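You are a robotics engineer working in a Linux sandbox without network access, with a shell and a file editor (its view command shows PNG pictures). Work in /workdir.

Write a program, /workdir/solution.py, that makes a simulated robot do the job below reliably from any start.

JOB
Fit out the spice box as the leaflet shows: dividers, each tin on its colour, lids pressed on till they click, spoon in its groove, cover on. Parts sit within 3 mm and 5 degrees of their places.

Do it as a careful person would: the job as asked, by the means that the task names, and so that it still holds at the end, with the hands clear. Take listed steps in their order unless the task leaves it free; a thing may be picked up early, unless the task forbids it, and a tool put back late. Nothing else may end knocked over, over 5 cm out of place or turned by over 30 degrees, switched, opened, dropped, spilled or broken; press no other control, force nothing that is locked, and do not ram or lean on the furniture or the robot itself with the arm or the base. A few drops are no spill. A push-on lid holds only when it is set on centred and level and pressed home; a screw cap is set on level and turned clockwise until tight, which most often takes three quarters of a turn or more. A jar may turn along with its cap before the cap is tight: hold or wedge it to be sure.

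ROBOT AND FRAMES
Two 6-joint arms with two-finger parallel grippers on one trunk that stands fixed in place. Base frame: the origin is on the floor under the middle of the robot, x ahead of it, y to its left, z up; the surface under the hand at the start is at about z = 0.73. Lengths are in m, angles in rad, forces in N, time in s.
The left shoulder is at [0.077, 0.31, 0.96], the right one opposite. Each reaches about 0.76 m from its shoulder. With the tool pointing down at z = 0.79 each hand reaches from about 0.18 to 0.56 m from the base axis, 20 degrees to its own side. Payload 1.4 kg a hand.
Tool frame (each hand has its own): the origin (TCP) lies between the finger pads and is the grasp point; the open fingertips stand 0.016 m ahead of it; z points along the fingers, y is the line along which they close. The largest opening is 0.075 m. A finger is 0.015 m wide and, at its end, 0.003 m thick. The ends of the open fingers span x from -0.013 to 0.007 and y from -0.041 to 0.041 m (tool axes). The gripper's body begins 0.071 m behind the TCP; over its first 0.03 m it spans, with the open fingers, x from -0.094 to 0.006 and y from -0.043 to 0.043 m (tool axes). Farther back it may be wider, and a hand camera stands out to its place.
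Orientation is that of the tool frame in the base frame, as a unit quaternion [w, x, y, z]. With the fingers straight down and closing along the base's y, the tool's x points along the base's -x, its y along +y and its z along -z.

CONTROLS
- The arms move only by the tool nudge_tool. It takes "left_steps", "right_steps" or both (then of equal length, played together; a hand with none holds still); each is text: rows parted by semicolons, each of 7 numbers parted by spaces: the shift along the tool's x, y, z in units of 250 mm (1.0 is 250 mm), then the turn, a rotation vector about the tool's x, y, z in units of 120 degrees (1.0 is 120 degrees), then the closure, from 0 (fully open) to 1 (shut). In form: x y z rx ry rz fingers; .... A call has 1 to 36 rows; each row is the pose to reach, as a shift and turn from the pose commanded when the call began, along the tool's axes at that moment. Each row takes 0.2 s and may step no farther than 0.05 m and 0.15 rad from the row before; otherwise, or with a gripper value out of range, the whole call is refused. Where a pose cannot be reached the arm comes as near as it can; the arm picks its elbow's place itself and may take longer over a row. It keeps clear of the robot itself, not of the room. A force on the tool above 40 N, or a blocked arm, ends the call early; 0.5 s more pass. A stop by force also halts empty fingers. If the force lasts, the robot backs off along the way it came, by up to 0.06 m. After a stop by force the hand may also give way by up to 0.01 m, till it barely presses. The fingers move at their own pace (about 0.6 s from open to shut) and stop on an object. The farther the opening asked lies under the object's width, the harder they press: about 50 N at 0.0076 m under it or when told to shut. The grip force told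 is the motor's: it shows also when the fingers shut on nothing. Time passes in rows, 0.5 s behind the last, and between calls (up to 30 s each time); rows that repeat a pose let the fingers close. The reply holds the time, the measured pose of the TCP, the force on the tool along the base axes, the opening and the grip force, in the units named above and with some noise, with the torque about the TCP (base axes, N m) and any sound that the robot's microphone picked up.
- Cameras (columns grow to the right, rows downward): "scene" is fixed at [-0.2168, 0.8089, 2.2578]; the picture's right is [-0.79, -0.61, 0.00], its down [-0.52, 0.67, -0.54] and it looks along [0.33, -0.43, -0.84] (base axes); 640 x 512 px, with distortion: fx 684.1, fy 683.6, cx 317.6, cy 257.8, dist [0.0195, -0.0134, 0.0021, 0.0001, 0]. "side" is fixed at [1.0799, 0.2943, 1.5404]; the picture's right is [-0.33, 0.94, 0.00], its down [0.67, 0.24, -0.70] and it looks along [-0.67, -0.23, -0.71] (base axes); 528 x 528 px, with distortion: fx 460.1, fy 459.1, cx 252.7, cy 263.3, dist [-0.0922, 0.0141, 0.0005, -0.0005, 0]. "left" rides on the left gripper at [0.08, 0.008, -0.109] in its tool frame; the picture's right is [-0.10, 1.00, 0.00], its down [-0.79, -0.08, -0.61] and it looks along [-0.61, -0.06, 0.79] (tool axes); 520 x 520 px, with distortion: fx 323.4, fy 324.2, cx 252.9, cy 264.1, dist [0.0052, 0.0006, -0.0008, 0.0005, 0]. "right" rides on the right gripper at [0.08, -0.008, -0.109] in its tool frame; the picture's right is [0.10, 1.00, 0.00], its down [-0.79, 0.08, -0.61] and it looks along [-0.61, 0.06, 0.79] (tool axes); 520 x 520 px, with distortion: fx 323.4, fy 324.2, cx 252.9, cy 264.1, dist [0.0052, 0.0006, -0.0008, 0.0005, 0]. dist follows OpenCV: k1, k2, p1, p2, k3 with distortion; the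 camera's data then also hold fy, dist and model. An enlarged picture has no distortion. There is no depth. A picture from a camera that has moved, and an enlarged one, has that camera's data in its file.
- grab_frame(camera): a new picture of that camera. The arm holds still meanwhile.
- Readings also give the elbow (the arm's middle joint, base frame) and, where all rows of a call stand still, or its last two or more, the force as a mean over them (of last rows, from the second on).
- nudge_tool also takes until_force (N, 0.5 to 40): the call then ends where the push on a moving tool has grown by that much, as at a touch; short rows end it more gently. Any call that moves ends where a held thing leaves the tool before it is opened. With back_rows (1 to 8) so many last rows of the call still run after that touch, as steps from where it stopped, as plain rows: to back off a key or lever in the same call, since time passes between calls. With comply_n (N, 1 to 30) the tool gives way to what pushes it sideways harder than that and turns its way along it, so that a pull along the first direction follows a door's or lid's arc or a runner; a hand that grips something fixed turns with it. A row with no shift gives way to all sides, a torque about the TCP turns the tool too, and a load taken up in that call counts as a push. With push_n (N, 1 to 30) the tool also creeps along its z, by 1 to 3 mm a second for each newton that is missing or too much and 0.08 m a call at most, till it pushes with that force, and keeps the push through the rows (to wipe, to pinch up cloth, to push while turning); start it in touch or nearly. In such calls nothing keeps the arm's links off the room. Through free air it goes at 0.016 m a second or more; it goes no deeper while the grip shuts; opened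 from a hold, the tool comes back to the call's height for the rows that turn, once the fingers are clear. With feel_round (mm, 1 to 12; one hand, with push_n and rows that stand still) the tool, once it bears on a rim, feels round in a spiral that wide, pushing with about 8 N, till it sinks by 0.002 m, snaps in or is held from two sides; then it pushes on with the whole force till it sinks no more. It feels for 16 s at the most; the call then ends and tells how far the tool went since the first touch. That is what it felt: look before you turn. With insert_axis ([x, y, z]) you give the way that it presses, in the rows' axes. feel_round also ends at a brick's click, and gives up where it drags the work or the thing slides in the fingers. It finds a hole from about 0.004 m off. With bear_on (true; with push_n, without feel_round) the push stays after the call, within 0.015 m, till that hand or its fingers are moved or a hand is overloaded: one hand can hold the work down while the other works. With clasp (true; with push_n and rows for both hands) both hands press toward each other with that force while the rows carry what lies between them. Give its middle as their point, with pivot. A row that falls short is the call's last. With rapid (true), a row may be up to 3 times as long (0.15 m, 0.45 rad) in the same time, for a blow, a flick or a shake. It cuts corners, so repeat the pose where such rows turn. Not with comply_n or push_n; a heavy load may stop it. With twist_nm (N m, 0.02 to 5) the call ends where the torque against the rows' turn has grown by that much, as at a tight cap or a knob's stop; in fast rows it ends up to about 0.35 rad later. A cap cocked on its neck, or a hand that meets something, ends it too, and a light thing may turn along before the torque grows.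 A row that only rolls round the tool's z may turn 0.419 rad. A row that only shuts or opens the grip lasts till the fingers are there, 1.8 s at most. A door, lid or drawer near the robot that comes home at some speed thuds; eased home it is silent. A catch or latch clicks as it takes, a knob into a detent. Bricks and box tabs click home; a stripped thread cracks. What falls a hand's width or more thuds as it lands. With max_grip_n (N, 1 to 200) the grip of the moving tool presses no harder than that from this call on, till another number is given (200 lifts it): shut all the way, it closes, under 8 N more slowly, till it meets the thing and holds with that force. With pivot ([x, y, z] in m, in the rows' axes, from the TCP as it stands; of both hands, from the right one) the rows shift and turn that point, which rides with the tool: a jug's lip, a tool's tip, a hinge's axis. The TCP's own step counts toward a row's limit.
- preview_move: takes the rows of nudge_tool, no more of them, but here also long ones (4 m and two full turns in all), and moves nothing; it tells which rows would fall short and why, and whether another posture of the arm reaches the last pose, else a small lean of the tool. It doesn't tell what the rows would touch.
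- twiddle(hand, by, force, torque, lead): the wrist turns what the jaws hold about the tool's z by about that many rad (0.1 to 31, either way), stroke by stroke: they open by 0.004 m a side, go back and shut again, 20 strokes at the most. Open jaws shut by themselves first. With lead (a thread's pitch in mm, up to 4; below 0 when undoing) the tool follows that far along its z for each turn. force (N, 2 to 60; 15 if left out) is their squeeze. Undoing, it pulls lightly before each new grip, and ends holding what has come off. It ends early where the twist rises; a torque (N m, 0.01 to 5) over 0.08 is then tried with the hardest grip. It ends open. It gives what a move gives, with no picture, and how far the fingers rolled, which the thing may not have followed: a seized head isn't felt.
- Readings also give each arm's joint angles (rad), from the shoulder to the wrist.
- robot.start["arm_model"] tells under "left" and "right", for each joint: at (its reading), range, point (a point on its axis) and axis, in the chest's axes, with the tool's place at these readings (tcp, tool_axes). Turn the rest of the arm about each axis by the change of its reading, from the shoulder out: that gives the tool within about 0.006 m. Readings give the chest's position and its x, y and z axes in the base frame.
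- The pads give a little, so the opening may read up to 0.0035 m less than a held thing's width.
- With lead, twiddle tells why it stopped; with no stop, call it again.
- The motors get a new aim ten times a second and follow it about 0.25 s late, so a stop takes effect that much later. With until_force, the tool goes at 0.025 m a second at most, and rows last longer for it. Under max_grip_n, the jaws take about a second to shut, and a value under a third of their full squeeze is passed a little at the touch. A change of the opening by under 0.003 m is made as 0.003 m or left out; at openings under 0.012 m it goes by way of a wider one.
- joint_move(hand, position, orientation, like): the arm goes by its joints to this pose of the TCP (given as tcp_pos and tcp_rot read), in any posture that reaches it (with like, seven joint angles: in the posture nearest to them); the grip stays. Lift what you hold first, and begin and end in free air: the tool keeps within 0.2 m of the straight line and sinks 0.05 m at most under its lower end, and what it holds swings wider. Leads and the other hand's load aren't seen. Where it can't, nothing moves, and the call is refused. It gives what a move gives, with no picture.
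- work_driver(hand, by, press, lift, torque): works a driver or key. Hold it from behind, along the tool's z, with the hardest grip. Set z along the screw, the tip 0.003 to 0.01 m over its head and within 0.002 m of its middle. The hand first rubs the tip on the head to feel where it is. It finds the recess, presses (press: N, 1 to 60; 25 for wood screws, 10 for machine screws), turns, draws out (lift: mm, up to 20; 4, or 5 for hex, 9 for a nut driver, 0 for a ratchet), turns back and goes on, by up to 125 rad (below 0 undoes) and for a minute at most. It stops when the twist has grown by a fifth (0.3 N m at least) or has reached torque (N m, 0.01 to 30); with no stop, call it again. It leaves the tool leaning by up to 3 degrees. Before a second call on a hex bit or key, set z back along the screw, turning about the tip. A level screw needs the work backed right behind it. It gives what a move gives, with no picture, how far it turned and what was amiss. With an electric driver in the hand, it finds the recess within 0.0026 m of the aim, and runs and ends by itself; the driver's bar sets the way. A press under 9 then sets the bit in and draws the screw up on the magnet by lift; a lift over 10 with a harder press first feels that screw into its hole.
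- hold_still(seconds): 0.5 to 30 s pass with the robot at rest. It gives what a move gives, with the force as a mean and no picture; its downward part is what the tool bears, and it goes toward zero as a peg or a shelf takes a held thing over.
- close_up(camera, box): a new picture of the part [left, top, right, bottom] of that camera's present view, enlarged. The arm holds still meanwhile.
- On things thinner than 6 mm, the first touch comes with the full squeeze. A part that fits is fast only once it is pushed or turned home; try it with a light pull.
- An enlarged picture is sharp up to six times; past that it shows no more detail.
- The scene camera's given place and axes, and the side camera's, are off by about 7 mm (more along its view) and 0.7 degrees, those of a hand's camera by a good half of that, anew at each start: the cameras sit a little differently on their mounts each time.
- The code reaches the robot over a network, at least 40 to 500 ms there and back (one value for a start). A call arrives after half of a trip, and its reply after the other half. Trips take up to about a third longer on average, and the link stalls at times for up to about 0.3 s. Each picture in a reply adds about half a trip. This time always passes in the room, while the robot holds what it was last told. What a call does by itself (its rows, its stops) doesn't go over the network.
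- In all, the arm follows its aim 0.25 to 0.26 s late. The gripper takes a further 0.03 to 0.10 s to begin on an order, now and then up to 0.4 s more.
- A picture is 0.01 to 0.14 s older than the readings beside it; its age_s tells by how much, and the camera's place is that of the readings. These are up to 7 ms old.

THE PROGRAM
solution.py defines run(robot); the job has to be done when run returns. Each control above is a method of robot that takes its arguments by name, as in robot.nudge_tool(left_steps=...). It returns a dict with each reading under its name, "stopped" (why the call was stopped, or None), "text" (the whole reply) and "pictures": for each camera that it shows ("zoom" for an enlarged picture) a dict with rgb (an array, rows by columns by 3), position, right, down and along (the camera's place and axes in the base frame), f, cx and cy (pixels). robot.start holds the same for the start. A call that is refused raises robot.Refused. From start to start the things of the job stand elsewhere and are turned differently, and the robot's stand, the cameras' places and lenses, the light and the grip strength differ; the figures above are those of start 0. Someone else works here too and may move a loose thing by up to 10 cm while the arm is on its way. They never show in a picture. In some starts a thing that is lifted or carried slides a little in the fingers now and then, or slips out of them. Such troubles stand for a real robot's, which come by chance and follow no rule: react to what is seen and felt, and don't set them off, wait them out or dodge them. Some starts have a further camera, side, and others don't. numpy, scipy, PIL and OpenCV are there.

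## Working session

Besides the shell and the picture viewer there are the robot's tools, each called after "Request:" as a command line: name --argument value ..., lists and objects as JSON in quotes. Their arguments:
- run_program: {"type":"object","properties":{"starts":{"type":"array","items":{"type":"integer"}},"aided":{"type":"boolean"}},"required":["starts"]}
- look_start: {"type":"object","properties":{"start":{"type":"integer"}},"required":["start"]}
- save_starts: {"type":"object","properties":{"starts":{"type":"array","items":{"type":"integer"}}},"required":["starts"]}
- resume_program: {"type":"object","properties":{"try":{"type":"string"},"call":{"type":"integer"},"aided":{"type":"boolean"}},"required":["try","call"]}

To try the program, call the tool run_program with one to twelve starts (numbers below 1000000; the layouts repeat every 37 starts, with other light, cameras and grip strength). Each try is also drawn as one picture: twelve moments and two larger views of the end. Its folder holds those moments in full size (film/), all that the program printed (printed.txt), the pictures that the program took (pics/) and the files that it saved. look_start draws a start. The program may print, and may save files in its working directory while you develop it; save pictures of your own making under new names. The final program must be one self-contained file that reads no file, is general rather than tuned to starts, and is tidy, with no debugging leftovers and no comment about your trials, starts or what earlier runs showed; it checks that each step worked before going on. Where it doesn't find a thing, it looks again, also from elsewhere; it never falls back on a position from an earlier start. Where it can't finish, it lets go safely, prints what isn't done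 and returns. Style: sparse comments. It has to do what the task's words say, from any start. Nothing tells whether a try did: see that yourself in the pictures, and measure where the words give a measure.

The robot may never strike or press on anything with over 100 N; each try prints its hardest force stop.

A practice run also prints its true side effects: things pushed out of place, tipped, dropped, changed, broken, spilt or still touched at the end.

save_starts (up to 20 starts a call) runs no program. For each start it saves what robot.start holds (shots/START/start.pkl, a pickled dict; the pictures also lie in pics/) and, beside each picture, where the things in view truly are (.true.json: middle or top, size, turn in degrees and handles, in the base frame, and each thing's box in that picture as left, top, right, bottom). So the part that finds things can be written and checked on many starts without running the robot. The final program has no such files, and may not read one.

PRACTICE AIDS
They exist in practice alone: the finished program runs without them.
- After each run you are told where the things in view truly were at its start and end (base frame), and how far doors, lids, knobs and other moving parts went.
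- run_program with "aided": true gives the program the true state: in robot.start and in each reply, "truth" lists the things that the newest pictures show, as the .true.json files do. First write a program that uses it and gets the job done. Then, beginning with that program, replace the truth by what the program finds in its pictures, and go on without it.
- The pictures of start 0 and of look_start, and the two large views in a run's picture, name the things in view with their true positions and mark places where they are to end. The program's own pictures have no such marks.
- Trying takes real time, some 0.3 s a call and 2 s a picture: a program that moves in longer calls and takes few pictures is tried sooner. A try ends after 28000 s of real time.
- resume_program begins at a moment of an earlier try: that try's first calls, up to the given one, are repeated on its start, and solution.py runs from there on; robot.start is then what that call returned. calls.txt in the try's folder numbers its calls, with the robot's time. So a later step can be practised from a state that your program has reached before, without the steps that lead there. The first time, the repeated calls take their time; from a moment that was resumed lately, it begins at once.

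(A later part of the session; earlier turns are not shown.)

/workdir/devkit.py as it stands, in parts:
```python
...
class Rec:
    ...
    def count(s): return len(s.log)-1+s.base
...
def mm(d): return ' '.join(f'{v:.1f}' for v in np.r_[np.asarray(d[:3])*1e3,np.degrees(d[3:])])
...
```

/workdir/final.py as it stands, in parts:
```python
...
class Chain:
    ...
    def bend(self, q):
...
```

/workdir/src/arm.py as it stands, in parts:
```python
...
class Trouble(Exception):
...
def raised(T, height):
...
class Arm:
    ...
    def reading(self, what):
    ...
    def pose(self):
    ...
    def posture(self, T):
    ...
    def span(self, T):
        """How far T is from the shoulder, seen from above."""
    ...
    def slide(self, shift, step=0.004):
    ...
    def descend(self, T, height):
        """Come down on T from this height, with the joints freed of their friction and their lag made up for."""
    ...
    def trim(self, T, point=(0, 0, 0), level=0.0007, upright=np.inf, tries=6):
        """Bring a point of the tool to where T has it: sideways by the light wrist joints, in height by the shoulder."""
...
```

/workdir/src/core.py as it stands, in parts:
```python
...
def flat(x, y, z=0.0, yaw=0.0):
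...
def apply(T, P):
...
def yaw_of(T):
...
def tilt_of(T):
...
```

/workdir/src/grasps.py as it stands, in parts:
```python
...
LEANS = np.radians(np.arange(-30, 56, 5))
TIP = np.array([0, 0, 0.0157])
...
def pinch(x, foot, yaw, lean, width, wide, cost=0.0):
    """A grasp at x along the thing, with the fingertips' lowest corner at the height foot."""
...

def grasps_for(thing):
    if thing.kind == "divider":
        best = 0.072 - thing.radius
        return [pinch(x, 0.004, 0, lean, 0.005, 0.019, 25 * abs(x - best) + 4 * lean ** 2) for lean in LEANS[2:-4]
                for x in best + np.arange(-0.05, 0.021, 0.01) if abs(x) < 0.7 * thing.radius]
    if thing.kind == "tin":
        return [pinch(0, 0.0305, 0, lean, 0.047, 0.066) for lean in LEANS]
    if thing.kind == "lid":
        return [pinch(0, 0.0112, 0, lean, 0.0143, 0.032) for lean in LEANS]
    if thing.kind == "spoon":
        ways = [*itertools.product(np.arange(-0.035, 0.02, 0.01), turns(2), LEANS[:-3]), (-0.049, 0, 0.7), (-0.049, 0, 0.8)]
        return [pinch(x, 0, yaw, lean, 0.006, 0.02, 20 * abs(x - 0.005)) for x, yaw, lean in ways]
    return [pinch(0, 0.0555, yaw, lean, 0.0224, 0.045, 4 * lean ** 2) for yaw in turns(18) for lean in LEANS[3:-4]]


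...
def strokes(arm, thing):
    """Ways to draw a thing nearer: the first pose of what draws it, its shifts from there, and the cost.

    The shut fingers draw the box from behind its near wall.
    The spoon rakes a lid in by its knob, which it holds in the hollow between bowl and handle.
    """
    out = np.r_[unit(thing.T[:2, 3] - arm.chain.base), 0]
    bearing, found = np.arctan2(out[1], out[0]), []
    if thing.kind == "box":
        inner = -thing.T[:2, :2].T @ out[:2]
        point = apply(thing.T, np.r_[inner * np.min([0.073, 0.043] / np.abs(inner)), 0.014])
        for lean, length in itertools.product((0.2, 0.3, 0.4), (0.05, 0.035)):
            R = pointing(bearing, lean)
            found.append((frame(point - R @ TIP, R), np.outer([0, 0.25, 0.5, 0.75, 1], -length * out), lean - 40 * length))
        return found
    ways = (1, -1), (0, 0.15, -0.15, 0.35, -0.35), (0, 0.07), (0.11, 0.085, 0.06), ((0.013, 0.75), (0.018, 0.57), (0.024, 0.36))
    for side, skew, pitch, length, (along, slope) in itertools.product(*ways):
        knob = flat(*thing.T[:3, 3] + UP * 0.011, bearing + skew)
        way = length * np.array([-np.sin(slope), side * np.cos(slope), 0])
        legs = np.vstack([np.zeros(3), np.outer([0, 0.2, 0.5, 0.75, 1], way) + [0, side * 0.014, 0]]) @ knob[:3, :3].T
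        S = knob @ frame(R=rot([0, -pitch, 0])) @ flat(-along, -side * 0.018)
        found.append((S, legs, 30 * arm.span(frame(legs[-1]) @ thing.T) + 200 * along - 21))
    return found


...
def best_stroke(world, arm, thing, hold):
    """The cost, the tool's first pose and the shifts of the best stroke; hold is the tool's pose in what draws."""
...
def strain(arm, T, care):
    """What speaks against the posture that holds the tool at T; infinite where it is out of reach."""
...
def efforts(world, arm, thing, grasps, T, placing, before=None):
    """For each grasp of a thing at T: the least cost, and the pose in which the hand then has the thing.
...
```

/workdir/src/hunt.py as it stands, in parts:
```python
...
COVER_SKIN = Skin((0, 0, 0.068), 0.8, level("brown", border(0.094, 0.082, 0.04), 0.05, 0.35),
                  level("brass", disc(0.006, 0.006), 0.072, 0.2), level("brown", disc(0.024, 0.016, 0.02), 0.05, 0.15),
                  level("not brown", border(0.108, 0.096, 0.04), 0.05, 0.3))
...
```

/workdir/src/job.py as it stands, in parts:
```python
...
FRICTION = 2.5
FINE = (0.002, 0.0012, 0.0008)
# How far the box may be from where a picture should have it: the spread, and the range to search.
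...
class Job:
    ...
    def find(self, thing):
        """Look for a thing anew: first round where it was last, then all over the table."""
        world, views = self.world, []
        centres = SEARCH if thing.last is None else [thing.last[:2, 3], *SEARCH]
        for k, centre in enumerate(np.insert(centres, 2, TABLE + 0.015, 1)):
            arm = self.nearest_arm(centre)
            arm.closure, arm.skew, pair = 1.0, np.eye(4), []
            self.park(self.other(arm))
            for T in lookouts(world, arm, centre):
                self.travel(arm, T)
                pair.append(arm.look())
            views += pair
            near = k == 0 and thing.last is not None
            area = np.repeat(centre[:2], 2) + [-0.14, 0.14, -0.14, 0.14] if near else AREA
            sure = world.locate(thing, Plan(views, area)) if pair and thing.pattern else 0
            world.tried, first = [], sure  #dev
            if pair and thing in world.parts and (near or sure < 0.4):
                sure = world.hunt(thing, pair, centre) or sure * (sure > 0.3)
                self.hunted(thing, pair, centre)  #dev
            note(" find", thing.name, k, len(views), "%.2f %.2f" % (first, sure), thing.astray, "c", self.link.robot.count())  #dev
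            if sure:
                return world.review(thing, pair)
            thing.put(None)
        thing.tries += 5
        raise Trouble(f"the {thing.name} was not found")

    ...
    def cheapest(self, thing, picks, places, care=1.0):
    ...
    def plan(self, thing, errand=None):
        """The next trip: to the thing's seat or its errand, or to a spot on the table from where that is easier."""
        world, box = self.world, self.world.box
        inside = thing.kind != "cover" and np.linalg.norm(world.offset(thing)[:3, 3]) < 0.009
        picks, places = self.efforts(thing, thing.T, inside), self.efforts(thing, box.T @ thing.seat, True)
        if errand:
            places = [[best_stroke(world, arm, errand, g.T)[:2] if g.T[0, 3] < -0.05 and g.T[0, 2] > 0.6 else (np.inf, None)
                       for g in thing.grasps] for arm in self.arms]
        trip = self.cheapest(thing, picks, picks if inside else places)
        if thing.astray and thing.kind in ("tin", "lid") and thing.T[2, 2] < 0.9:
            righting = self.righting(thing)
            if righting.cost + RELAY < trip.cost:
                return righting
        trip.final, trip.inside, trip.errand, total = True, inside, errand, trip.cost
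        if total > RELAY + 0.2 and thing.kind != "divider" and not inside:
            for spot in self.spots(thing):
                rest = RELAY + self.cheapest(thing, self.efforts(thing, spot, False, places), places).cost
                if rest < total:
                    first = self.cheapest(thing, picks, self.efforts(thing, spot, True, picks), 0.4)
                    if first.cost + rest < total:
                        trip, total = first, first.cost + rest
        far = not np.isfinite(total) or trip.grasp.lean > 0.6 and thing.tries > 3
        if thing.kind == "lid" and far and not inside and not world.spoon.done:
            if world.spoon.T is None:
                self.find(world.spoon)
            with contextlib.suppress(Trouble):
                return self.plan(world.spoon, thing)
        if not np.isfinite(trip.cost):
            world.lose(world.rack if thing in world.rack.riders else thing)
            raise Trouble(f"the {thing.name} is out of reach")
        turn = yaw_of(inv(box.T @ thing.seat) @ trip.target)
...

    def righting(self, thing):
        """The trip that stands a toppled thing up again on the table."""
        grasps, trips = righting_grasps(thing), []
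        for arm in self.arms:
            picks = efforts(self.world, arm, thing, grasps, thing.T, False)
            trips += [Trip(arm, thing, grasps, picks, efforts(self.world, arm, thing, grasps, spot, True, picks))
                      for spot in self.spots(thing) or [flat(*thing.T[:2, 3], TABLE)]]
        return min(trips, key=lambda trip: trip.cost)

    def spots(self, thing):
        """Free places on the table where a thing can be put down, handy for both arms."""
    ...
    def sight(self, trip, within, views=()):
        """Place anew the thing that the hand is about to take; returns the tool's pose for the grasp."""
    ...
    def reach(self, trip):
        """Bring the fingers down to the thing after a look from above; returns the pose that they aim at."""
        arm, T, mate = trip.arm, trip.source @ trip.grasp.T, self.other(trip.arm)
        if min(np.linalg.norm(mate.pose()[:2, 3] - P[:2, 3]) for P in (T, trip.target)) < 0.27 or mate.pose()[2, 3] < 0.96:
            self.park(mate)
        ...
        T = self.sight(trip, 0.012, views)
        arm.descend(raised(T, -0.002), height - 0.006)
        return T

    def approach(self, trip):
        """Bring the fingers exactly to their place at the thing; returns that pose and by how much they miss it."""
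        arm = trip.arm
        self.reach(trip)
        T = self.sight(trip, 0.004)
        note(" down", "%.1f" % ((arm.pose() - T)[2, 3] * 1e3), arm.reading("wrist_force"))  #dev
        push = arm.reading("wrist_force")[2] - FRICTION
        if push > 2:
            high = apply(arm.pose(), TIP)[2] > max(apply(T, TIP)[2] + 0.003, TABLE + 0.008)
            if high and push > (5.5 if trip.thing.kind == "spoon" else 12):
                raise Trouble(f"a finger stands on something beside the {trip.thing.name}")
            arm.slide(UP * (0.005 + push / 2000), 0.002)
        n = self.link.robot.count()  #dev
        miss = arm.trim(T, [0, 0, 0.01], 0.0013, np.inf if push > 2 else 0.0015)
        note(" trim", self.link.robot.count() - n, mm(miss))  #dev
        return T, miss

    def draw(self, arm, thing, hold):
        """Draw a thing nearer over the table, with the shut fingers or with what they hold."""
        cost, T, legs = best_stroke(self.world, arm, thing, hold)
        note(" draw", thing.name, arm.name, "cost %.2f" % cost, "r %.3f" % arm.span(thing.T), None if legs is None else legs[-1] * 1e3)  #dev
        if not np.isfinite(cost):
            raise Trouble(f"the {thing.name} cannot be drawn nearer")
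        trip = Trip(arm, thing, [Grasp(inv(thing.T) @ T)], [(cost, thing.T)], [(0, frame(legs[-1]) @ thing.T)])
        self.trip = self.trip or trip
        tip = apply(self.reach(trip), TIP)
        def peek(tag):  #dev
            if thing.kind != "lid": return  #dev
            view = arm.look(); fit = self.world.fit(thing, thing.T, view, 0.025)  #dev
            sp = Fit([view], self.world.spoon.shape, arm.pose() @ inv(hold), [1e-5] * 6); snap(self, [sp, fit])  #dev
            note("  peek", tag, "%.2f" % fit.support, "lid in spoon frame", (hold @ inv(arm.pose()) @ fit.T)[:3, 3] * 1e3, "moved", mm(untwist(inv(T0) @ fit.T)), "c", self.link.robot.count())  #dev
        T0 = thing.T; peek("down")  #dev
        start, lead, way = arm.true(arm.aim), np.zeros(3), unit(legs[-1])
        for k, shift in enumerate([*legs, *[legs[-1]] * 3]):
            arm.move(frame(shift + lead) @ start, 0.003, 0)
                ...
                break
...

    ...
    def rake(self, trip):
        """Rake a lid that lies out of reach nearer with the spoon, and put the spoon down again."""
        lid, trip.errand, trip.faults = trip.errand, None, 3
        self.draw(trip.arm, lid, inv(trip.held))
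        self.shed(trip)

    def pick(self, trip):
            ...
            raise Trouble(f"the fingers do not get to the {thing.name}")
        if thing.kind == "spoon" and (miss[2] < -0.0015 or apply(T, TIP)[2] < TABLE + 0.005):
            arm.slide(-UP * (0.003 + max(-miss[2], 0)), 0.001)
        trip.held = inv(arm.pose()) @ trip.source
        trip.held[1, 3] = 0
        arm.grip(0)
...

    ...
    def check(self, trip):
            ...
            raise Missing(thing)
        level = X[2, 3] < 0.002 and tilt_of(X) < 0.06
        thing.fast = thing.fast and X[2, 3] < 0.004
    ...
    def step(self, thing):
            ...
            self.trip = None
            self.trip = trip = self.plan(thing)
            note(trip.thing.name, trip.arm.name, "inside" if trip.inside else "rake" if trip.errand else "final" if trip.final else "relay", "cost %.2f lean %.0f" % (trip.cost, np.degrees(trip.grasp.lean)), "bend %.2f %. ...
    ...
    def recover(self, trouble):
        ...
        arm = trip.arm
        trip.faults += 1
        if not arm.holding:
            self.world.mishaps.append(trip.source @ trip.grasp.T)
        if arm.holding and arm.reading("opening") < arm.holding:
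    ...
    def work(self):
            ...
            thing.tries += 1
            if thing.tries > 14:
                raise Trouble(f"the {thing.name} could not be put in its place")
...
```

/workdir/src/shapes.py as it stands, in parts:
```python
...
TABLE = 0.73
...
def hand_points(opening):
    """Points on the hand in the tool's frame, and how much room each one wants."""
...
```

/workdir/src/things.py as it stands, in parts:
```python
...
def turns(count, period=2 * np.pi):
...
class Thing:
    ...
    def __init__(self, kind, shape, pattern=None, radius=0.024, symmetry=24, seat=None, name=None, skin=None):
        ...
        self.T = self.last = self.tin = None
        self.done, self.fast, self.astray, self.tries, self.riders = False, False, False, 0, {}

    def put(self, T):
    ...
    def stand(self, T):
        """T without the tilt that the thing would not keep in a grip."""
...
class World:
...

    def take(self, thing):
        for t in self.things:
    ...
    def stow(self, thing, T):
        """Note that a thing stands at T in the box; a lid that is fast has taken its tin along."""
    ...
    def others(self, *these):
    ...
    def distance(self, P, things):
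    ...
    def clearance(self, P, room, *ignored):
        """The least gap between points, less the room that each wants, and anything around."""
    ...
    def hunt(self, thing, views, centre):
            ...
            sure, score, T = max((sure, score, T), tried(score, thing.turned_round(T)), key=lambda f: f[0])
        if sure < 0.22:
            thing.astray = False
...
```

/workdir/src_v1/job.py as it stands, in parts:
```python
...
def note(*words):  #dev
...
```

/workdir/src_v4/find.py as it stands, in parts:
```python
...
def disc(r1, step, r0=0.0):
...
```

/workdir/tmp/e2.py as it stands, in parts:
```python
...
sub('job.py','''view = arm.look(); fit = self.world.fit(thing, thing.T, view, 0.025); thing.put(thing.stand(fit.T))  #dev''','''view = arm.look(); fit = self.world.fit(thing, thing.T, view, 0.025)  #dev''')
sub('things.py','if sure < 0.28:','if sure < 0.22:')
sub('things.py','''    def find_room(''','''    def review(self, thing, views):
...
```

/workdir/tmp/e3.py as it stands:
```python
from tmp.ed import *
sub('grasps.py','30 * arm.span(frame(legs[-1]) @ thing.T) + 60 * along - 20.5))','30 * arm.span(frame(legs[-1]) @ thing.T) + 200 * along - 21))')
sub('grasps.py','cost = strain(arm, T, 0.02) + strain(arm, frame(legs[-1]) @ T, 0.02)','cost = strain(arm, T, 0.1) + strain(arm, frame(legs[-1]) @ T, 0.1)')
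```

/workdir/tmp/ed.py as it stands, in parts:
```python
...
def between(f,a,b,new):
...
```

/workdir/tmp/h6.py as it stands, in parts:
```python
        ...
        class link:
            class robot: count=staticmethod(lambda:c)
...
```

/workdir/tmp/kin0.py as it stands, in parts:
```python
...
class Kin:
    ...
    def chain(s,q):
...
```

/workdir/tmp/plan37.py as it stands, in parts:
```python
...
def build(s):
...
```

```bash
cd /workdir && cp -r src src_v5 && cat > tmp/e1.py <<'EOF'
from tmp.ed import *
# spoon pick
sub('job.py','''        arm.descend(raised(T, -0.002), height - 0.006)
        return T
''','''        arm.descend(raised(T, 0.002 if trip.thing.kind == "spoon" else -0.002), height - 0.006)
        return T
''')
between('job.py','    def approach(self, trip):','    def draw(self, arm','''    def approach(self, trip):
        """Bring the fingers exactly to their place at the thing; returns that pose and by how much they miss it."""
        arm, spoon = trip.arm, trip.thing.kind == "spoon"
        self.reach(trip)
        T = self.sight(trip, 0.004)
        note(" down", "%.1f" % ((arm.pose() - T)[2, 3] * 1e3), arm.reading("wrist_force"))  #dev
        push = arm.reading("wrist_force")[2] - FRICTION
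        if push > 2:
            high = apply(arm.pose(), TIP)[2] > max(apply(T, TIP)[2] + 0.003 + 0.002 * spoon, TABLE + 0.008)
            if high and push > (5.5 if spoon else 12):
                raise Trouble(f"a finger stands on something beside the {trip.thing.name}")
            arm.slide(UP * (0.004 + push / 2000), 0.002)
        n = self.link.robot.count()  #dev
        miss = arm.trim(T, [0, 0, 0.01], 0.0013, np.inf if push > 2 or spoon else 0.0015)
        note(" trim", self.link.robot.count() - n, mm(miss))  #dev
        if spoon:
            self.feel_down(trip, T)
            miss[2] = (trip.source @ trip.grasp.T - arm.pose())[2, 3]
        return T, miss

    def feel_down(self, trip, T):
        """Lower the fingertips round the spoon's handle, to what it lies on unless that is its rest."""
        arm, lying = trip.arm, trip.inside or apply(T, TIP)[2] < TABLE + 0.0055
        for _ in range(10):
            over = (arm.pose() - T)[2, 3]
            touch = arm.reading("wrist_force")[2] > (9 if over > 0.001 else 5.5)
            note("  feel %.1f" % (over * 1e3), arm.reading("wrist_force"))  #dev
            if touch or over < (-0.006 if lying else -0.001):
                break
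            arm.slide(-UP * 0.0018, 0.002)
        if lying and over < 0.005:
            trip.source = raised(trip.source, over)

''')
sub('job.py','''        if thing.kind == "spoon" and (miss[2] < -0.0015 or apply(T, TIP)[2] < TABLE + 0.005):
            arm.slide(-UP * (0.003 + max(-miss[2], 0)), 0.001)
''','')
# level
sub('job.py','''level = X[2, 3] < 0.002 and tilt_of(X) < 0.06''','''level = X[2, 3] < SEATED[thing.kind] and tilt_of(X) < 0.06''')
sub('job.py','''FINE = (''','''# How far over its seat a thing that is down may seem to be.
SEATED = {"divider": 0.002, "tin": 0.004, "lid": 0.0025, "spoon": 0.0045}
FINE = (''')
# faults
sub('job.py','''far = not np.isfinite(total) or trip.grasp.lean > 0.6 and thing.tries > 3
        if thing.kind == "lid" and far and not inside and not world.spoon.done:''','''far = not np.isfinite(total) or trip.grasp.lean > 0.6 and thing.faults > 2
        if thing.kind == "lid" and far and not (inside or thing.astray or world.spoon.done) and thing.T[0, 3] > 0.45:''')
sub('job.py','''        lid, trip.errand, trip.faults = trip.errand, None, 3
''','''        lid, trip.errand, trip.faults = trip.errand, None, 3
        lid.faults = 0
''')
sub('job.py','''        trip.faults += 1
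        if not arm''','''        trip.faults += 1
        trip.thing.faults += 1
        if not arm''')
sub('job.py','thing.tries > 14','thing.tries > 24')
sub('job.py','thing.tries += 5','thing.tries += 8')
sub('things.py','''        self.done, self.fast, self.astray, self.tries, self.riders = False, False, False, 0, {}
''','''        self.done = self.fast = self.astray = False
        self.tries, self.faults, self.riders = 0, 0, {}
''')
sub('hunt.py','disc(0.024, 0.016, 0.02)','disc(0.026, 0.008, 0.02)')
sub('things.py','if sure < 0.22:','if sure < (0.22 if thing.kind in ("tin", "divider") else 0.4):')
EOF
./py tmp/e1.py; grep -n "def disc" -A8 src/find.py; cat tmp/plan37.py | head -60
```

```text
10:def disc(r1, step, r0=0.0):
11-    P = patch(-r1, r1, -r1, r1, step)
12-    return P[(np.hypot(*P.T) <= r1 * 1.01) & (np.hypot(*P.T) >= r0)]
13-
14-
15-class Plan:
16-    """Views laid onto level planes and averaged, where patterns of materials can be sought."""
17-
18-    def __init__(self, views, area=AREA, cell=0.004, edge=0.19):
from tmp.ck import *
import json
def truth(s):
    T={}
    for f in glob.glob(f'/workdir/shots/{s}/pics/*.true.json'):
        d=json.load(open(f))
        for t in (d if isinstance(d,list) else d['things']): T[(t['name'],tuple(t['centre']))]=t
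    return list(T.values())
NAMES=dict(cinnamon='red',ginger='yellow',cardamom='green',fennel='blue',pepper='black',cloves='purple')
def build(s):
    class S: start=pickle.load(open(f'/workdir/shots/{s}/start.pkl','rb')); Refused=Exception
    J=Job(S()); W=J.world; k=0; ds=[]
    for t in truth(s):
        n,c,y=t['name'],t['centre'],np.radians(t['yaw'])
        if n=='spice box': W.box.put(flat(*c[:2],TABLE+FLOOR,y)@flat(0,.01825))
        elif n=='long divider': L=flat(*c[:2],TABLE,y)
        elif n=='short divider': ds.append(c)
        elif n=='tin lid' and k<6: W.lids[k].put(flat(*c[:2],TABLE)); k+=1
        elif n.endswith(' tin'): [x for x in W.tins if x.colour==NAMES[n.split()[0]]][0].put(flat(*c[:2],TABLE))
        elif 'spoon' in n: W.spoon.put(flat(*c[:2],c[2]-.003,y))
        elif 'cover' in n: W.cover.put(flat(*c[:2],TABLE,y))
    for p in pickle.load(open('/workdir/tmp/lids37.pkl','rb')).get(s,[]):
        if k<6: W.lids[k].put(flat(*p,TABLE)); k+=1
    if apply(inv(L),ds[0])[1]>0: L=L@flat(0,0,0,np.pi)
    W.rack.put(L@flat(0,-.034)); W.wall=-.46
    xy=lattice((.2,-.45),(.8,.55),.004); J.bare=xy[W.distance(np.c_[xy,np.full(len(xy),TABLE+.004)],W.others())>.004]
    return J
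def go(s):
    t0=time.time()
    J=build(s); W=J.world; out=[]
    for k in range(30):
        if k==9: J.pair_lids()
        todo=[t for t in W.todo() if t.T is not None]
        if not todo: break
        t=todo[0]; t.tries+=1; t.done=True
        for leg in range(6):
            try: tr=J.plan(t)
            except Trouble: [x.put(x.last) for x in (t,W.spoon) if x.T is None]; out.append(t.name[:3]+':XXX %.2f,%.2f'%tuple(t.T[:2,3])); t.done=t.tries>1 or t.kind!='lid'; W.parts[9:15]=sorted(W.parts[9:15],key=lambda l:l is t); break
            a=tr.arm; b=[a.chain.bend(a.posture(T@tr.grasp.T)) for T in(tr.source,tr.target)]
            be=a.berth(tr.source@tr.grasp.T,hand_points(tr.grasp.wide)[0]); roll=np.arcsin(tr.source[2,1])
            if tr.thing is t and tr.cost>3.5 or be<.008 or tr.thing is t and b[1]<.65: out.append('%s:%s%s c%.1f l%.0f b%.2f/%.2f'%(t.name[:3],a.name[0].upper(),'f' if tr.final else 'r',tr.cost,np.degrees(tr.grasp.lean),*b)+(' be%.0f'%(be*1e3))*bool(be<.02)+(' ro%.2f'%roll)*bool(abs(roll)>.01))
            if tr.thing is not t:
                out.append('spoon:%s%s c%.1f l%.0f x%.0f'%(a.name[0].upper(),'rake' if tr.errand else 'r',tr.cost,np.degrees(tr.grasp.lean),apply(tr.grasp.T,[0,0,.0105])[0]*1e3))
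                if tr.errand:
                    c,T,legs=best_stroke(W,a,t,tr.grasp.T); r=a.span(t.T); t.put(frame(legs[-1]-.012*unit(legs[-1]))@t.T); out.append('r %.3f->%.3f bend %.2f'%(r,a.span(t.T),a.chain.bend(a.posture(T))))
                else: tr.thing.put(tr.target)
                continue
            if t.kind=='tin': J.bare=np.vstack([J.bare,disc(.035,.004)+t.T[:2,3]])
            W.take(t)
            if tr.final: W.stow(t,W.box.T@tr.seat); break
            t.put(tr.target)
    print(s,'%.0fs'%(time.time()-t0),' | '.join(out),flush=True)
if __name__=='__main__':
    for s in sys.argv[1:]: go(int(s))
```

```bash
cd /workdir && cat > tmp/e2.py <<'EOF'
from tmp.ed import *
sub('grasps.py','''        ways = [*itertools.product(np.arange(-0.035, 0.02, 0.01), turns(2), LEANS[:-3]), (-0.049, 0, 0.7), (-0.049, 0, 0.8)]
        return [pinch(x, 0, yaw, lean, 0.006, 0.02, 20 * abs(x - 0.005)) for x, yaw, lean in ways]
''','''        ways = itertools.product(np.arange(-0.035, 0.02, 0.01), turns(2), LEANS[:-3])
        return [pinch(x, 0, yaw, lean, 0.006, 0.02, 20 * abs(x - 0.005)) for x, yaw, lean in ways] + RAKES
''')
sub('grasps.py','''def grasps_for(thing):''','''# Grasps at the very end of the spoon's handle.
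RAKES = [pinch(-0.049, 0, 0, lean, 0.006, 0.02, 1.1) for lean in (0.35, 0.55, 0.7, 0.8)]


def grasps_for(thing):''')
sub('job.py','''if g.T[0, 3] < -0.05 and g.T[0, 2] > 0.6 else (np.inf, None)
                       for g in thing.grasps] for arm in self.arms]''','''if g in RAKES else (np.inf, None) for g in thing.grasps]
                      for arm in self.arms]''')
sub('grasps.py','''    ways = (1, -1), (0, 0.15, -0.15, 0.35, -0.35), (0, 0.07), (0.11, 0.085, 0.06), ((0.013, 0.75), (0.018, 0.57), (0.024, 0.36))
    for side, skew, pitch, length, (along, slope) in itertools.product(*ways):
''','''    ways = (1, -1), (0, 0.15, -0.15, 0.35, -0.35, 0.55, -0.55), (0, 0.07, 0.2), (0.11, 0.085, 0.06)
    for side, skew, pitch, length, (along, slope) in itertools.product(*ways, ((0.013, 0.75), (0.018, 0.57), (0.024, 0.36))):
''')
sub('grasps.py','''200 * along - 21))''','''200 * along + 2 * pitch - 21))''')
EOF
./py tmp/e2.py; cat > tmp/r3.py <<'EOF'
from tmp.plan37 import *
import grasps as G
rng=np.random.default_rng(0)
for s in map(int,sys.argv[1:]):
    J=build(s); W=J.world
    for t in W.dividers+W.tins: W.take(t); W.stow(t,W.box.T@t.seat); t.done=True
    L=[l for l in W.lids if l.T is not None]
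    print(s,'box',W.box.T[:2,3]*1e3,np.degrees(yaw_of(W.box.T)),[(np.round(l.T[:2,3]*1e3),round(min(a.span(l.T) for a in J.arms),3)) for l in L])
    L.sort(key=lambda l:min(a.span(l.T) for a in J.arms))
    for l in L:
        if min(a.span(l.T) for a in J.arms)>.675:
          T0=l.T
          for k in range(4):
            l.put(flat(*rng.uniform(-.008,.008,2)*(k>0))@T0); out=[]
            t0=time.time()
            for a in J.arms:
              for g in RAKES:
                c,T,legs=best_stroke(W,a,l,g.T)
                if T is not None: out.append('%s l%.2f c%.2f+%.1f b%.2f len%.0f p%.2f'%(a.name[0],g.lean,c,g.cost,a.chain.bend(a.posture(T)),np.linalg.norm(legs[-1])*1e3,(T@inv(g.T))[2,0]))
            print('  r %.3f'%min(a.span(l.T) for a in J.arms),'direct %.1f'%min(c+g.cost for e in J.efforts(l,l.T,False) for (c,_),g in zip(e,l.grasps)),out,'%.1fs'%(time.time()-t0))
        W.take(l)
EOF
./py tmp/r3.py 23 11 13
```

```text
23 box [479.8  80.6] 88.0 [(array([571., -71.]), 0.56), (array([658.,  43.]), 0.651), (array([ 791., -277.]), 0.731), (array([669., -27.]), 0.667), (array([ 558., -170.]), 0.515), (array([ 694., -310.]), 0.635)]
  r 0.731 direct inf ['r l0.55 c5.26+2.6 b0.43 len122 p0.20', 'r l0.70 c2.87+4.9 b0.42 len121 p0.07', 'r l0.80 c1.84+7.3 b0.62 len121 p0.07'] 2.2s
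  r 0.724 direct inf ['r l0.55 c2.98+2.6 b0.47 len121 p0.20', 'r l0.70 c1.83+4.9 b0.54 len121 p0.07', 'r l0.80 c1.27+7.3 b0.54 len121 p-0.00'] 1.4s
  r 0.737 direct inf ['r l0.55 c7.36+2.6 b0.44 len123 p0.20', 'r l0.70 c4.61+4.9 b0.41 len122 p0.07', 'r l0.80 c2.18+7.3 b0.55 len121 p0.07'] 2.0s
  r 0.733 direct inf ['r l0.55 c5.86+2.6 b0.39 len122 p0.20', 'r l0.70 c3.57+4.9 b0.38 len121 p0.07', 'r l0.80 c1.94+7.3 b0.60 len121 p0.07'] 2.2s
11 box [566.2  66.6] -88.0 [(array([545., -80.]), 0.533), (array([ 785., -177.]), 0.735), (array([ 528., -362.]), 0.472), (array([ 775., -274.]), 0.715), (array([ 556., -169.]), 0.513), (array([ 684., -189.]), 0.634)]
  r 0.715 direct inf ['r l0.55 c2.10+2.6 b0.51 len121 p0.20', 'r l0.70 c1.05+4.9 b0.57 len121 p0.07', 'r l0.80 c0.73+7.3 b0.65 len121 p-0.00'] 1.9s
  r 0.720 direct inf ['r l0.55 c2.60+2.6 b0.53 len121 p0.20', 'r l0.70 c1.46+4.9 b0.50 len121 p0.07', 'r l0.80 c1.01+7.3 b0.58 len121 p-0.00'] 1.8s
  r 0.721 direct inf ['r l0.55 c2.66+2.6 b0.52 len121 p0.20', 'r l0.70 c1.53+4.9 b0.49 len121 p0.07', 'r l0.80 c1.06+7.3 b0.58 len121 p-0.00'] 1.7s
  r 0.719 direct inf ['r l0.55 c2.49+2.6 b0.55 len121 p0.20', 'r l0.70 c1.33+4.9 b0.52 len121 p0.07', 'r l0.80 c0.93+7.3 b0.60 len121 p-0.00'] 1.2s
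  r 0.735 direct inf ['r l0.55 c7.17+2.6 b0.46 len123 p0.20', 'r l0.70 c4.35+4.9 b0.43 len122 p0.07', 'r l0.80 c2.09+7.3 b0.57 len121 p0.07'] 1.6s
  r 0.732 direct inf ['r l0.55 c5.49+2.6 b0.41 len122 p0.20', 'r l0.70 c3.13+4.9 b0.40 len121 p0.07', 'r l0.80 c1.88+7.3 b0.61 len121 p0.07'] 2.4s
  r 0.727 direct inf ['r l0.55 c3.61+2.6 b0.41 len121 p0.20', 'r l0.70 c2.15+4.9 b0.49 len121 p0.07', 'r l0.80 c1.60+7.3 b0.49 len121 p-0.00'] 2.2s
  r 0.738 direct inf ['r l0.55 c7.92+2.6 b0.40 len123 p0.20', 'r l0.70 c5.64+4.9 b0.39 len122 p0.07', 'r l0.80 c2.34+7.3 b0.52 len121 p0.07'] 2.6s
13 box [484.8 112.9] 160.0 [(array([512., -36.]), 0.523), (array([ 661., -288.]), 0.601), (array([ 479., -203.]), 0.43), (array([761., -68.]), 0.738), (array([ 596., -156.]), 0.555), (array([ 388., -352.]), 0.333)]
  r 0.738 direct inf ['r l0.55 c7.90+2.6 b0.40 len123 p0.20', 'r l0.70 c5.61+4.9 b0.39 len122 p0.07', 'r l0.80 c2.34+7.3 b0.52 len121 p0.07'] 2.2s
  r 0.748 direct inf ['r l0.80 c3.37+7.3 b0.47 len121 p0.07'] 2.5s
  r 0.742 direct inf ['r l0.70 c6.55+4.9 b0.42 len123 p0.07', 'r l0.80 c2.74+7.3 b0.47 len121 p0.07'] 2.7s
  r 0.741 direct inf ['r l0.70 c6.28+4.9 b0.44 len123 p0.07', 'r l0.80 c2.57+7.3 b0.49 len121 p0.07'] 2.5s
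```

```bash
cd /workdir && grep -E "cost|TROUBLE|SHORT|find|DROP" runs/046_start23/notes.txt | tail -40 | cut -c1-170; cat tmp/ck.py; ls -t ck | head -3
```

```text
 find spoon 0 2 0.90 0.79 False c 832
TROUBLE the lid of the red tin is out of reach c 832
 find lid of the red tin 0 2 0.88 0.75 False c 837
 find spoon 0 2 0.91 0.88 False c 842
TROUBLE the lid of the red tin is out of reach c 842
 find lid of the red tin 0 2 0.89 0.74 False c 847
 find spoon 0 2 0.90 0.85 False c 852
TROUBLE the lid of the red tin is out of reach c 852
 find lid of the red tin 0 2 0.90 0.75 False c 857
 find spoon 0 2 0.83 0.84 False c 862
TROUBLE the lid of the red tin is out of reach c 862
 find lid of the red tin 0 2 0.89 0.74 False c 867
 find spoon 0 2 0.89 0.86 False c 872
TROUBLE the lid of the red tin is out of reach c 872
 find lid of the red tin 0 2 0.86 0.75 False c 877
 find spoon 0 2 0.91 0.79 False c 882
TROUBLE the lid of the red tin is out of reach c 882
 find lid of the red tin 0 2 0.89 0.77 False c 887
 find spoon 0 2 0.88 0.79 False c 892
TROUBLE the lid of the red tin is out of reach c 892
 find lid of the red tin 0 2 0.87 0.76 False c 897
 find spoon 0 2 0.89 0.85 False c 902
TROUBLE the lid of the red tin is out of reach c 902
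 find lid of the red tin 0 2 0.88 0.74 False c 907
 find spoon 0 2 0.89 0.84 False c 914
TROUBLE the lid of the red tin is out of reach c 914
 find lid of the red tin 0 2 0.89 0.75 False c 919
 find spoon 0 2 0.89 0.86 False c 924
TROUBLE the lid of the red tin is out of reach c 924
 find lid of the red tin 0 2 0.87 0.72 False c 929
 find spoon 0 2 0.89 0.87 False c 934
TROUBLE the lid of the red tin is out of reach c 934
 find lid of the red tin 0 2 0.91 0.76 False c 939
 find spoon 0 2 0.89 0.81 True c 944
TROUBLE the lid of the red tin is out of reach c 944
 find spoon 0 2 0.91 0.85 False c 948
spoon right relay cost 0.15 lean 0 bend 1.12 1.41 t 2112.3 call 948
spoon left final cost 2.98 lean 30 bend 0.98 0.68 t 2148.2 call 963
spoon left inside cost 3.28 lean 15 bend 0.75 0.75 t 2215.1 call 1005
cover left final cost 0.72 lean 15 bend 0.87 0.99 t 2242.3 call 1022
import sys; sys.path.insert(0,'/workdir')
from devkit import *; from job import *
def load(start,name):
    """latest checkpoint with this name whose start matches"""
    L=pickle.load(open(sorted(glob.glob(f'/workdir/runs/*_start{start}/log.pkl'))[-1],'rb'))
    best=None
    for f in sorted(glob.glob('/workdir/ck/*.pkl'),key=os.path.getmtime,reverse=True):
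        J,n,nm=pickle.load(open(f,'rb'))
        if nm==name and J.start0['left_tcp_pos']==pickle.load(open(f'/workdir/shots/{start}/start.pkl','rb'))['left_tcp_pos']:
            import devkit
            for a in J.arms: a.lens=a.lens or 1
            devkit.refresh(J); return J
def at(run,name):
    """checkpoint of this name in a run"""
    import devkit
    for l in pickle.load(open(glob.glob(f'/workdir/runs/{run}*')[0]+'/log.pkl','rb')):
        if 'left_tcp_pos' in l[2] and os.path.exists(f'/workdir/ck/{key(l[2])}.pkl'):
            J,n,nm=pickle.load(open(f'/workdir/ck/{key(l[2])}.pkl','rb'))
            if nm==name:
                for a in J.arms: a.lens=a.lens or 1
                devkit.refresh(J); return J
22.9330_0.5040_0.0662_0.8697_0.3373_-0.1734_1.0089.pkl
22.4230_0.5625_0.0944_0.8266_0.3370_-0.1737_1.0088.pkl
24.1040_0.4603_0.0979_0.8362_0.3362_-0.1648_1.0128.pkl
```

```bash
cd /workdir && ls runs/046_start23 | head -20; ls runs/046_start23/*.png | grep -v '/d0' | head
```

```text
calls.txt
d0043.png
d0045.png
d0055.png
d0058.png
d0061.png
d0064.png
d0067.png
d0071.png
d0074.png
d0076.png
d0081.png
d0084.png
d0087.png
d0090.png
d0093.png
d0096.png
d0100.png
d0104.png
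d0106.png
runs/046_start23/d1001.png
runs/046_start23/d1005.png
runs/046_start23/d1008.png
runs/046_start23/d1010.png
runs/046_start23/d1013.png
runs/046_start23/d1017.png
runs/046_start23/d1021.png
runs/046_start23/d1024.png
runs/046_start23/d1026.png
runs/046_start23/d1032.png
```

```bash
cd /workdir && cat > tmp/r4.py <<'EOF'
from tmp.ck import *
J=at('046_start23','l13'); W=J.world
for t in W.things:
    if t.T is not None and not t.done: print(t.name,t.T[:3,3]*1e3,round(np.degrees(yaw_of(t.T))),[round(a.span(t.T),3) for a in J.arms])
l=[l for l in W.lids if not l.done][0]
if l.T is None: l.put(l.last)
if W.spoon.T is None: W.spoon.put(W.spoon.last)
for a in J.arms:
    for g in l.grasps[-5:]:
        best=[]
        for yaw in l.symmetry:
            T=l.stand(l.T)@flat(0,0,0,yaw)@g.T; s=strain(a,T,.4)
            if np.isfinite(s):
                P,room=hand_points(g.wide); P=apply(T,P)
                who=min(W.others(l),key=lambda t:(W.distance(P,[t])-room).min())
                best.append((round(np.degrees(yaw)),round(s,1),round(W.clearance(P,room,l)*1e3),who.name[:5]))
        print(a.name,round(g.lean,2),best)
    for g in RAKES:
        c,T,legs=best_stroke(W,a,l,g.T)
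        if T is not None: print(a.name,'rake',g.lean,c,legs[-1]*1e3)
try: tr=J.plan(l); print(tr.thing.name,tr.cost,tr.final,tr.errand,tr.grasp.lean)
except Trouble as e: print(e)
EOF
./py tmp/r4.py; ls runs/046_start23 | grep -v '^d[01]'
```

```text
box [476.8  80.9 740. ] 88 [0.471, 0.565]
leaflet [712.  28. 730.] -2 [0.706, 0.73]
rack [401.5 361.6 730.6] -87 [0.347, 0.745]
spoon [ 437.4 -139.   727.9] 57 [0.579, 0.41]
cover [561.4 370.8 731.8] 89 [0.506, 0.837]
left 0.61 []
left 0.7 [(0, np.float64(2.2), -25, 'black'), (315, np.float64(1.8), -9, 'blue '), (330, np.float64(0.6), -16, 'black'), (345, np.float64(0.6), -25, 'black')]
left 0.79 [(0, np.float64(0.3), -23, 'black'), (15, np.float64(4.1), -23, 'purpl'), (300, np.float64(2.7), -10, 'box'), (315, np.float64(0.2), -21, 'blue '), (330, np.float64(0.1), -21, 'blue '), (345, np.float64(0.1), -23, 'black')]
left 0.87 [(0, np.float64(0.1), -18, 'black'), (15, np.float64(0.5), -18, 'purpl'), (300, np.float64(0.4), -12, 'box'), (315, np.float64(0.1), -25, 'blue '), (330, np.float64(0.0), -26, 'blue '), (345, np.float64(0.0), -17, 'black')]
left 0.96 [(0, np.float64(0.0), -28, 'purpl'), (15, np.float64(0.1), -29, 'purpl'), (300, np.float64(0.1), -15, 'box'), (315, np.float64(0.0), -17, 'blue '), (330, np.float64(0.0), -19, 'blue '), (345, np.float64(0.0), -28, 'black')]
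right 0.61 []
right 0.7 []
right 0.79 []
right 0.87 []
right 0.96 [(15, np.float64(1.3), -29, 'purpl'), (30, np.float64(0.6), -13, 'lid o'), (45, np.float64(1.2), -7, 'box')]
the lid of the red tin is out of reach
calls.txt
film
film.png
hunt.pkl
log.pkl
notes.txt
pics
printed.txt
rec.pkl
solution.py
```

```bash
cd /workdir && cat > tmp/r5.py <<'EOF'
from tmp.ck import *
J=at('046_start23','S'); W=J.world
for t in W.things:
    if t.T is not None and not t.done: print(t.name,t.T[:3,3]*1e3,round(np.degrees(yaw_of(t.T))),[round(a.span(t.T),3) for a in J.arms])
l=min(W.lids,key=lambda l:np.linalg.norm(l.T[:2,3]-[.658,.043]))
for a in J.arms:
    for g in l.grasps[-6:]:
        best=[]
        for yaw in turns(48):
            T=l.stand(l.T)@flat(0,0,0,yaw)@g.T; s=strain(a,T,.4)
            if np.isfinite(s):
                P,room=hand_points(g.wide); P=apply(T,P)
                who=min(W.others(l),key=lambda t:(W.distance(P,[t])-room).min())
                k=np.argmin(W.distance(P,[who])-room)
                best.append('%d:%.1f/%d %s %s'%(round(np.degrees(yaw)),s,round(W.clearance(P,room,l)*1e3),who.name[:3],np.rint(hand_points(g.wide)[0][k]*1e3).astype(int)))
        print(a.name,round(g.lean,2),*best,sep=' | ')
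EOF
./py tmp/r5.py
```

```text
box [476.3  82.6 740. ] 88 [0.47, 0.565]
leaflet [712.  28. 730.] -2 [0.706, 0.73]
rack [397.4 360.  730.7] -87 [0.343, 0.741]
long divider [431.4 361.5 736.7] -87 [0.376, 0.759]
short divider [397.4 360.  736.7] -87 [0.343, 0.741]
short divider [363.4 358.4 736.7] -87 [0.309, 0.725]
red tin [ 366.3 -234.9  730.4] 0 [0.616, 0.313]
yellow tin [ 436.2 -203.5  730.2] 0 [0.629, 0.388]
green tin [ 347.4 -348.3  730.4] 0 [0.709, 0.291]
blue tin [436.1 -83.1 730.4] 0 [0.537, 0.434]
black tin [ 491.2 -340.2  729.5] 0 [0.772, 0.433]
purple tin [ 521.9 -263.   729.8] 0 [0.728, 0.463]
lid [569.8 -71.1 729. ] 0 [0.631, 0.559]
lid [ 557.3 -168.7  728.5] 0 [0.683, 0.514]
lid [655.6  47.7 727.2] 0 [0.647, 0.69]
lid [665.  -22.1 728.8] 0 [0.685, 0.666]
lid [ 693.2 -308.9  729.8] 0 [0.878, 0.633]
lid [ 790.2 -274.2  729.9] 0 [0.929, 0.731]
spoon [357.3 -60.8 734.6] -85 [0.468, 0.382]
cover [561.4 370.8 731.8] 89 [0.506, 0.837]
left | 0.52
left | 0.61
left | 0.7 | 0:2.2/5 box [  77  -30 -100] | 315:1.8/-10 box [ 100   30 -100] | 322:0.9/-8 box [ 100   10 -100] | 330:0.6/-10 box [ 100   30 -100] | 338:0.5/-5 box [ 100   30 -100] | 345:0.6/4 box [  77   30 -100] | 352:0.9/4 box [  77   30 -100]
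left | 0.79 | 0:0.3/0 box [  77  -30 -100] | 7:0.7/-6 box [ 100  -30 -125] | 15:4.1/-8 box [ 100  -30 -100] | 300:2.7/-11 box [ 100  -10 -100] | 307:0.6/-11 box [ 100  -30 -100] | 315:0.2/-11 box [ 100   30 -100] | 322:0.1/-9 box [ 100   10 -100] | 330:0.1/-11 box [ 100   30 -100] | 338:0.1/-8 box [  77   10 -100] | 345:0.1/-8 box [  77   30 -100] | 352:0.1/-3 box [  77   30 -100]
left | 0.87 | 0:0.1/-10 box [ 100  -30 -100] | 7:0.1/-10 box [ 100  -30 -100] | 15:0.5/-12 box [  77  -30 -100] | 292:3.2/-12 box [  77  -30 -100] | 300:0.4/-12 box [  77  -10 -100] | 307:0.1/-12 box [  77   10 -100] | 315:0.1/-12 box [  77  -30 -100] | 322:0.0/-10 box [ 100   30 -125] | 330:0.0/-11 box [ 100   30 -100] | 338:0.0/-11 box [  77   10 -100] | 345:0.0/-10 box [ 100  -30 -100] | 352:0.0/-10 box [ 100  -30 -100]
left | 0.96 | 0:0.0/-12 box [  53  -30 -100] | 7:0.1/-12 box [  53  -10 -100] | 15:0.1/-12 box [  77  -30 -100] | 22:0.8/-11 box [ 100   10 -125] | 292:0.6/-13 box [  77  -30 -100] | 300:0.1/-15 box [  77  -10 -100] | 307:0.1/-13 box [  77   10 -100] | 315:0.0/-13 box [  77   30 -100] | 322:0.0/-12 box [  77   10 -125] | 330:0.0/-11 box [  53  -30 -100] | 338:0.0/-11 box [  53  -10 -100] | 345:0.0/-12 box [  53  -10 -100] | 352:0.0/-12 box [  53   10 -100]
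right | 0.52
right | 0.61
right | 0.7
right | 0.79
right | 0.87
right | 0.96 | 15:1.3/-12 box [  77  -30 -100] | 22:0.7/-11 box [ 100   10 -125] | 30:0.6/-12 box [  53   30 -100] | 38:0.7/-12 box [  77   30 -100] | 45:1.2/-8 lid [ 100  -30 -100] | 52:5.2/-8 lid [ 100  -10 -100]
```

View /workdir/runs/046_start23/film.png

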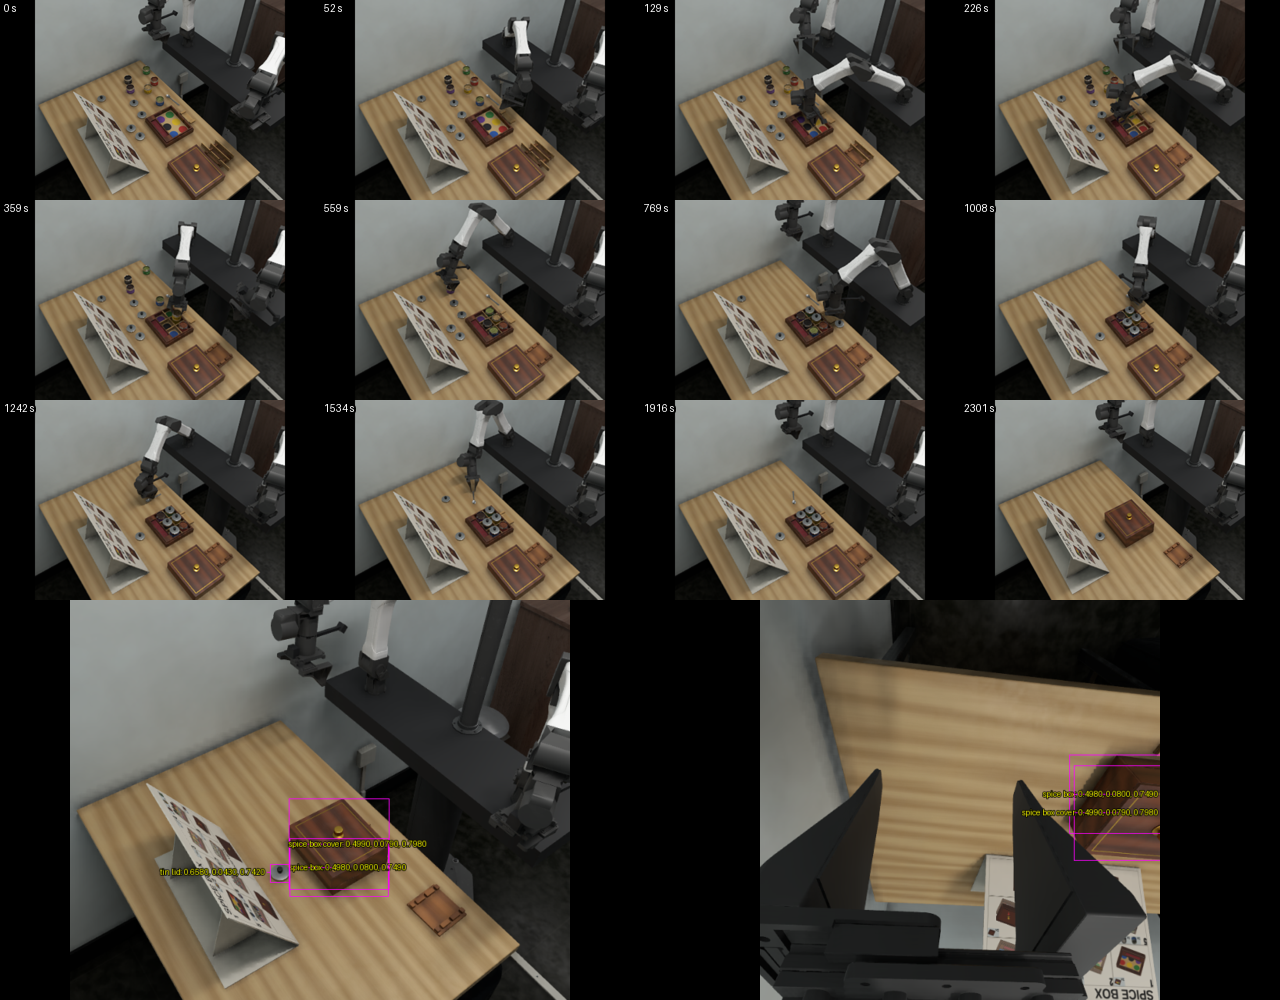

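```bash
cd /workdir && cat > tmp/e3.py <<'EOF'
from tmp.ed import *
sub('job.py','''    def righting(self, thing):''','''    def early_trip(self):
        """The trip that fetches a lid from behind the box while the hand still fits over the box, if one is needed."""
        world, filled = self.world, self.world.filled()
        for lid in world.lids:
            if lid.T is None and lid.last is not None and lid.faults < 4:
                self.find(lid)
            if lid.T is not None and lid.T[0, 3] > world.box.T[0, 3] and lid.faults < 4:
                picks = self.efforts(lid, lid.T, False)
                later = [efforts(filled, arm, lid, lid.grasps, lid.T, False) for arm in self.arms]
                if self.cheapest(lid, picks, picks).cost + 10 < self.cheapest(lid, later, later).cost:
                    trips = [self.cheapest(lid, picks, self.efforts(lid, spot, True, picks)) for spot in self.spots(lid)]
                    trip = min(trips, key=lambda trip: trip.cost, default=None)
                    if trip and np.isfinite(trip.cost):
                        return trip
        return None

    def righting(self, thing):''')
sub('job.py','''self.trip = trip = self.plan(thing)''','''self.trip = trip = thing is world.dividers[0] and self.early_trip() or self.plan(thing)''')
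sub('things.py','''    def take(self, thing):''','''    def filled(self):
        """The world as it will be with the lidded tins in the box."""
        later = copy.copy(self)
        later.things = [self.box, self.leaflet, self.cover, *map(copy.copy, self.tins)]
        for tin in later.things[3:]:
            tin.T = self.box.T @ tin.seat @ flat(0, 0, 0.016)
        return later

    def take(self, thing):''')
EOF
./py tmp/e3.py; cat > tmp/r6.py <<'EOF'
from tmp.plan37 import *
for s in sys.argv[1:]:
    J=at('046_start23','S') if s=='r' else build(int(s)); t0=time.time()
    tr=J.early_trip()
    print(s,'%.1fs'%(time.time()-t0),tr and (tr.arm.name,tr.thing.T[:2,3]*1e3,round(tr.cost,1),round(tr.grasp.lean,2),tr.target[:2,3]*1e3),flush=True)
EOF
./py tmp/r6.py r $(seq 0 36) | grep -v None
```

```text
r 2.3s ('left', array([655.6,  47.7]), np.float64(4.6), np.float64(0.7), array([350., 170.]))
23 1.2s ('left', array([658.,  43.]), np.float64(6.1), np.float64(0.7), array([360.,  40.]))
```

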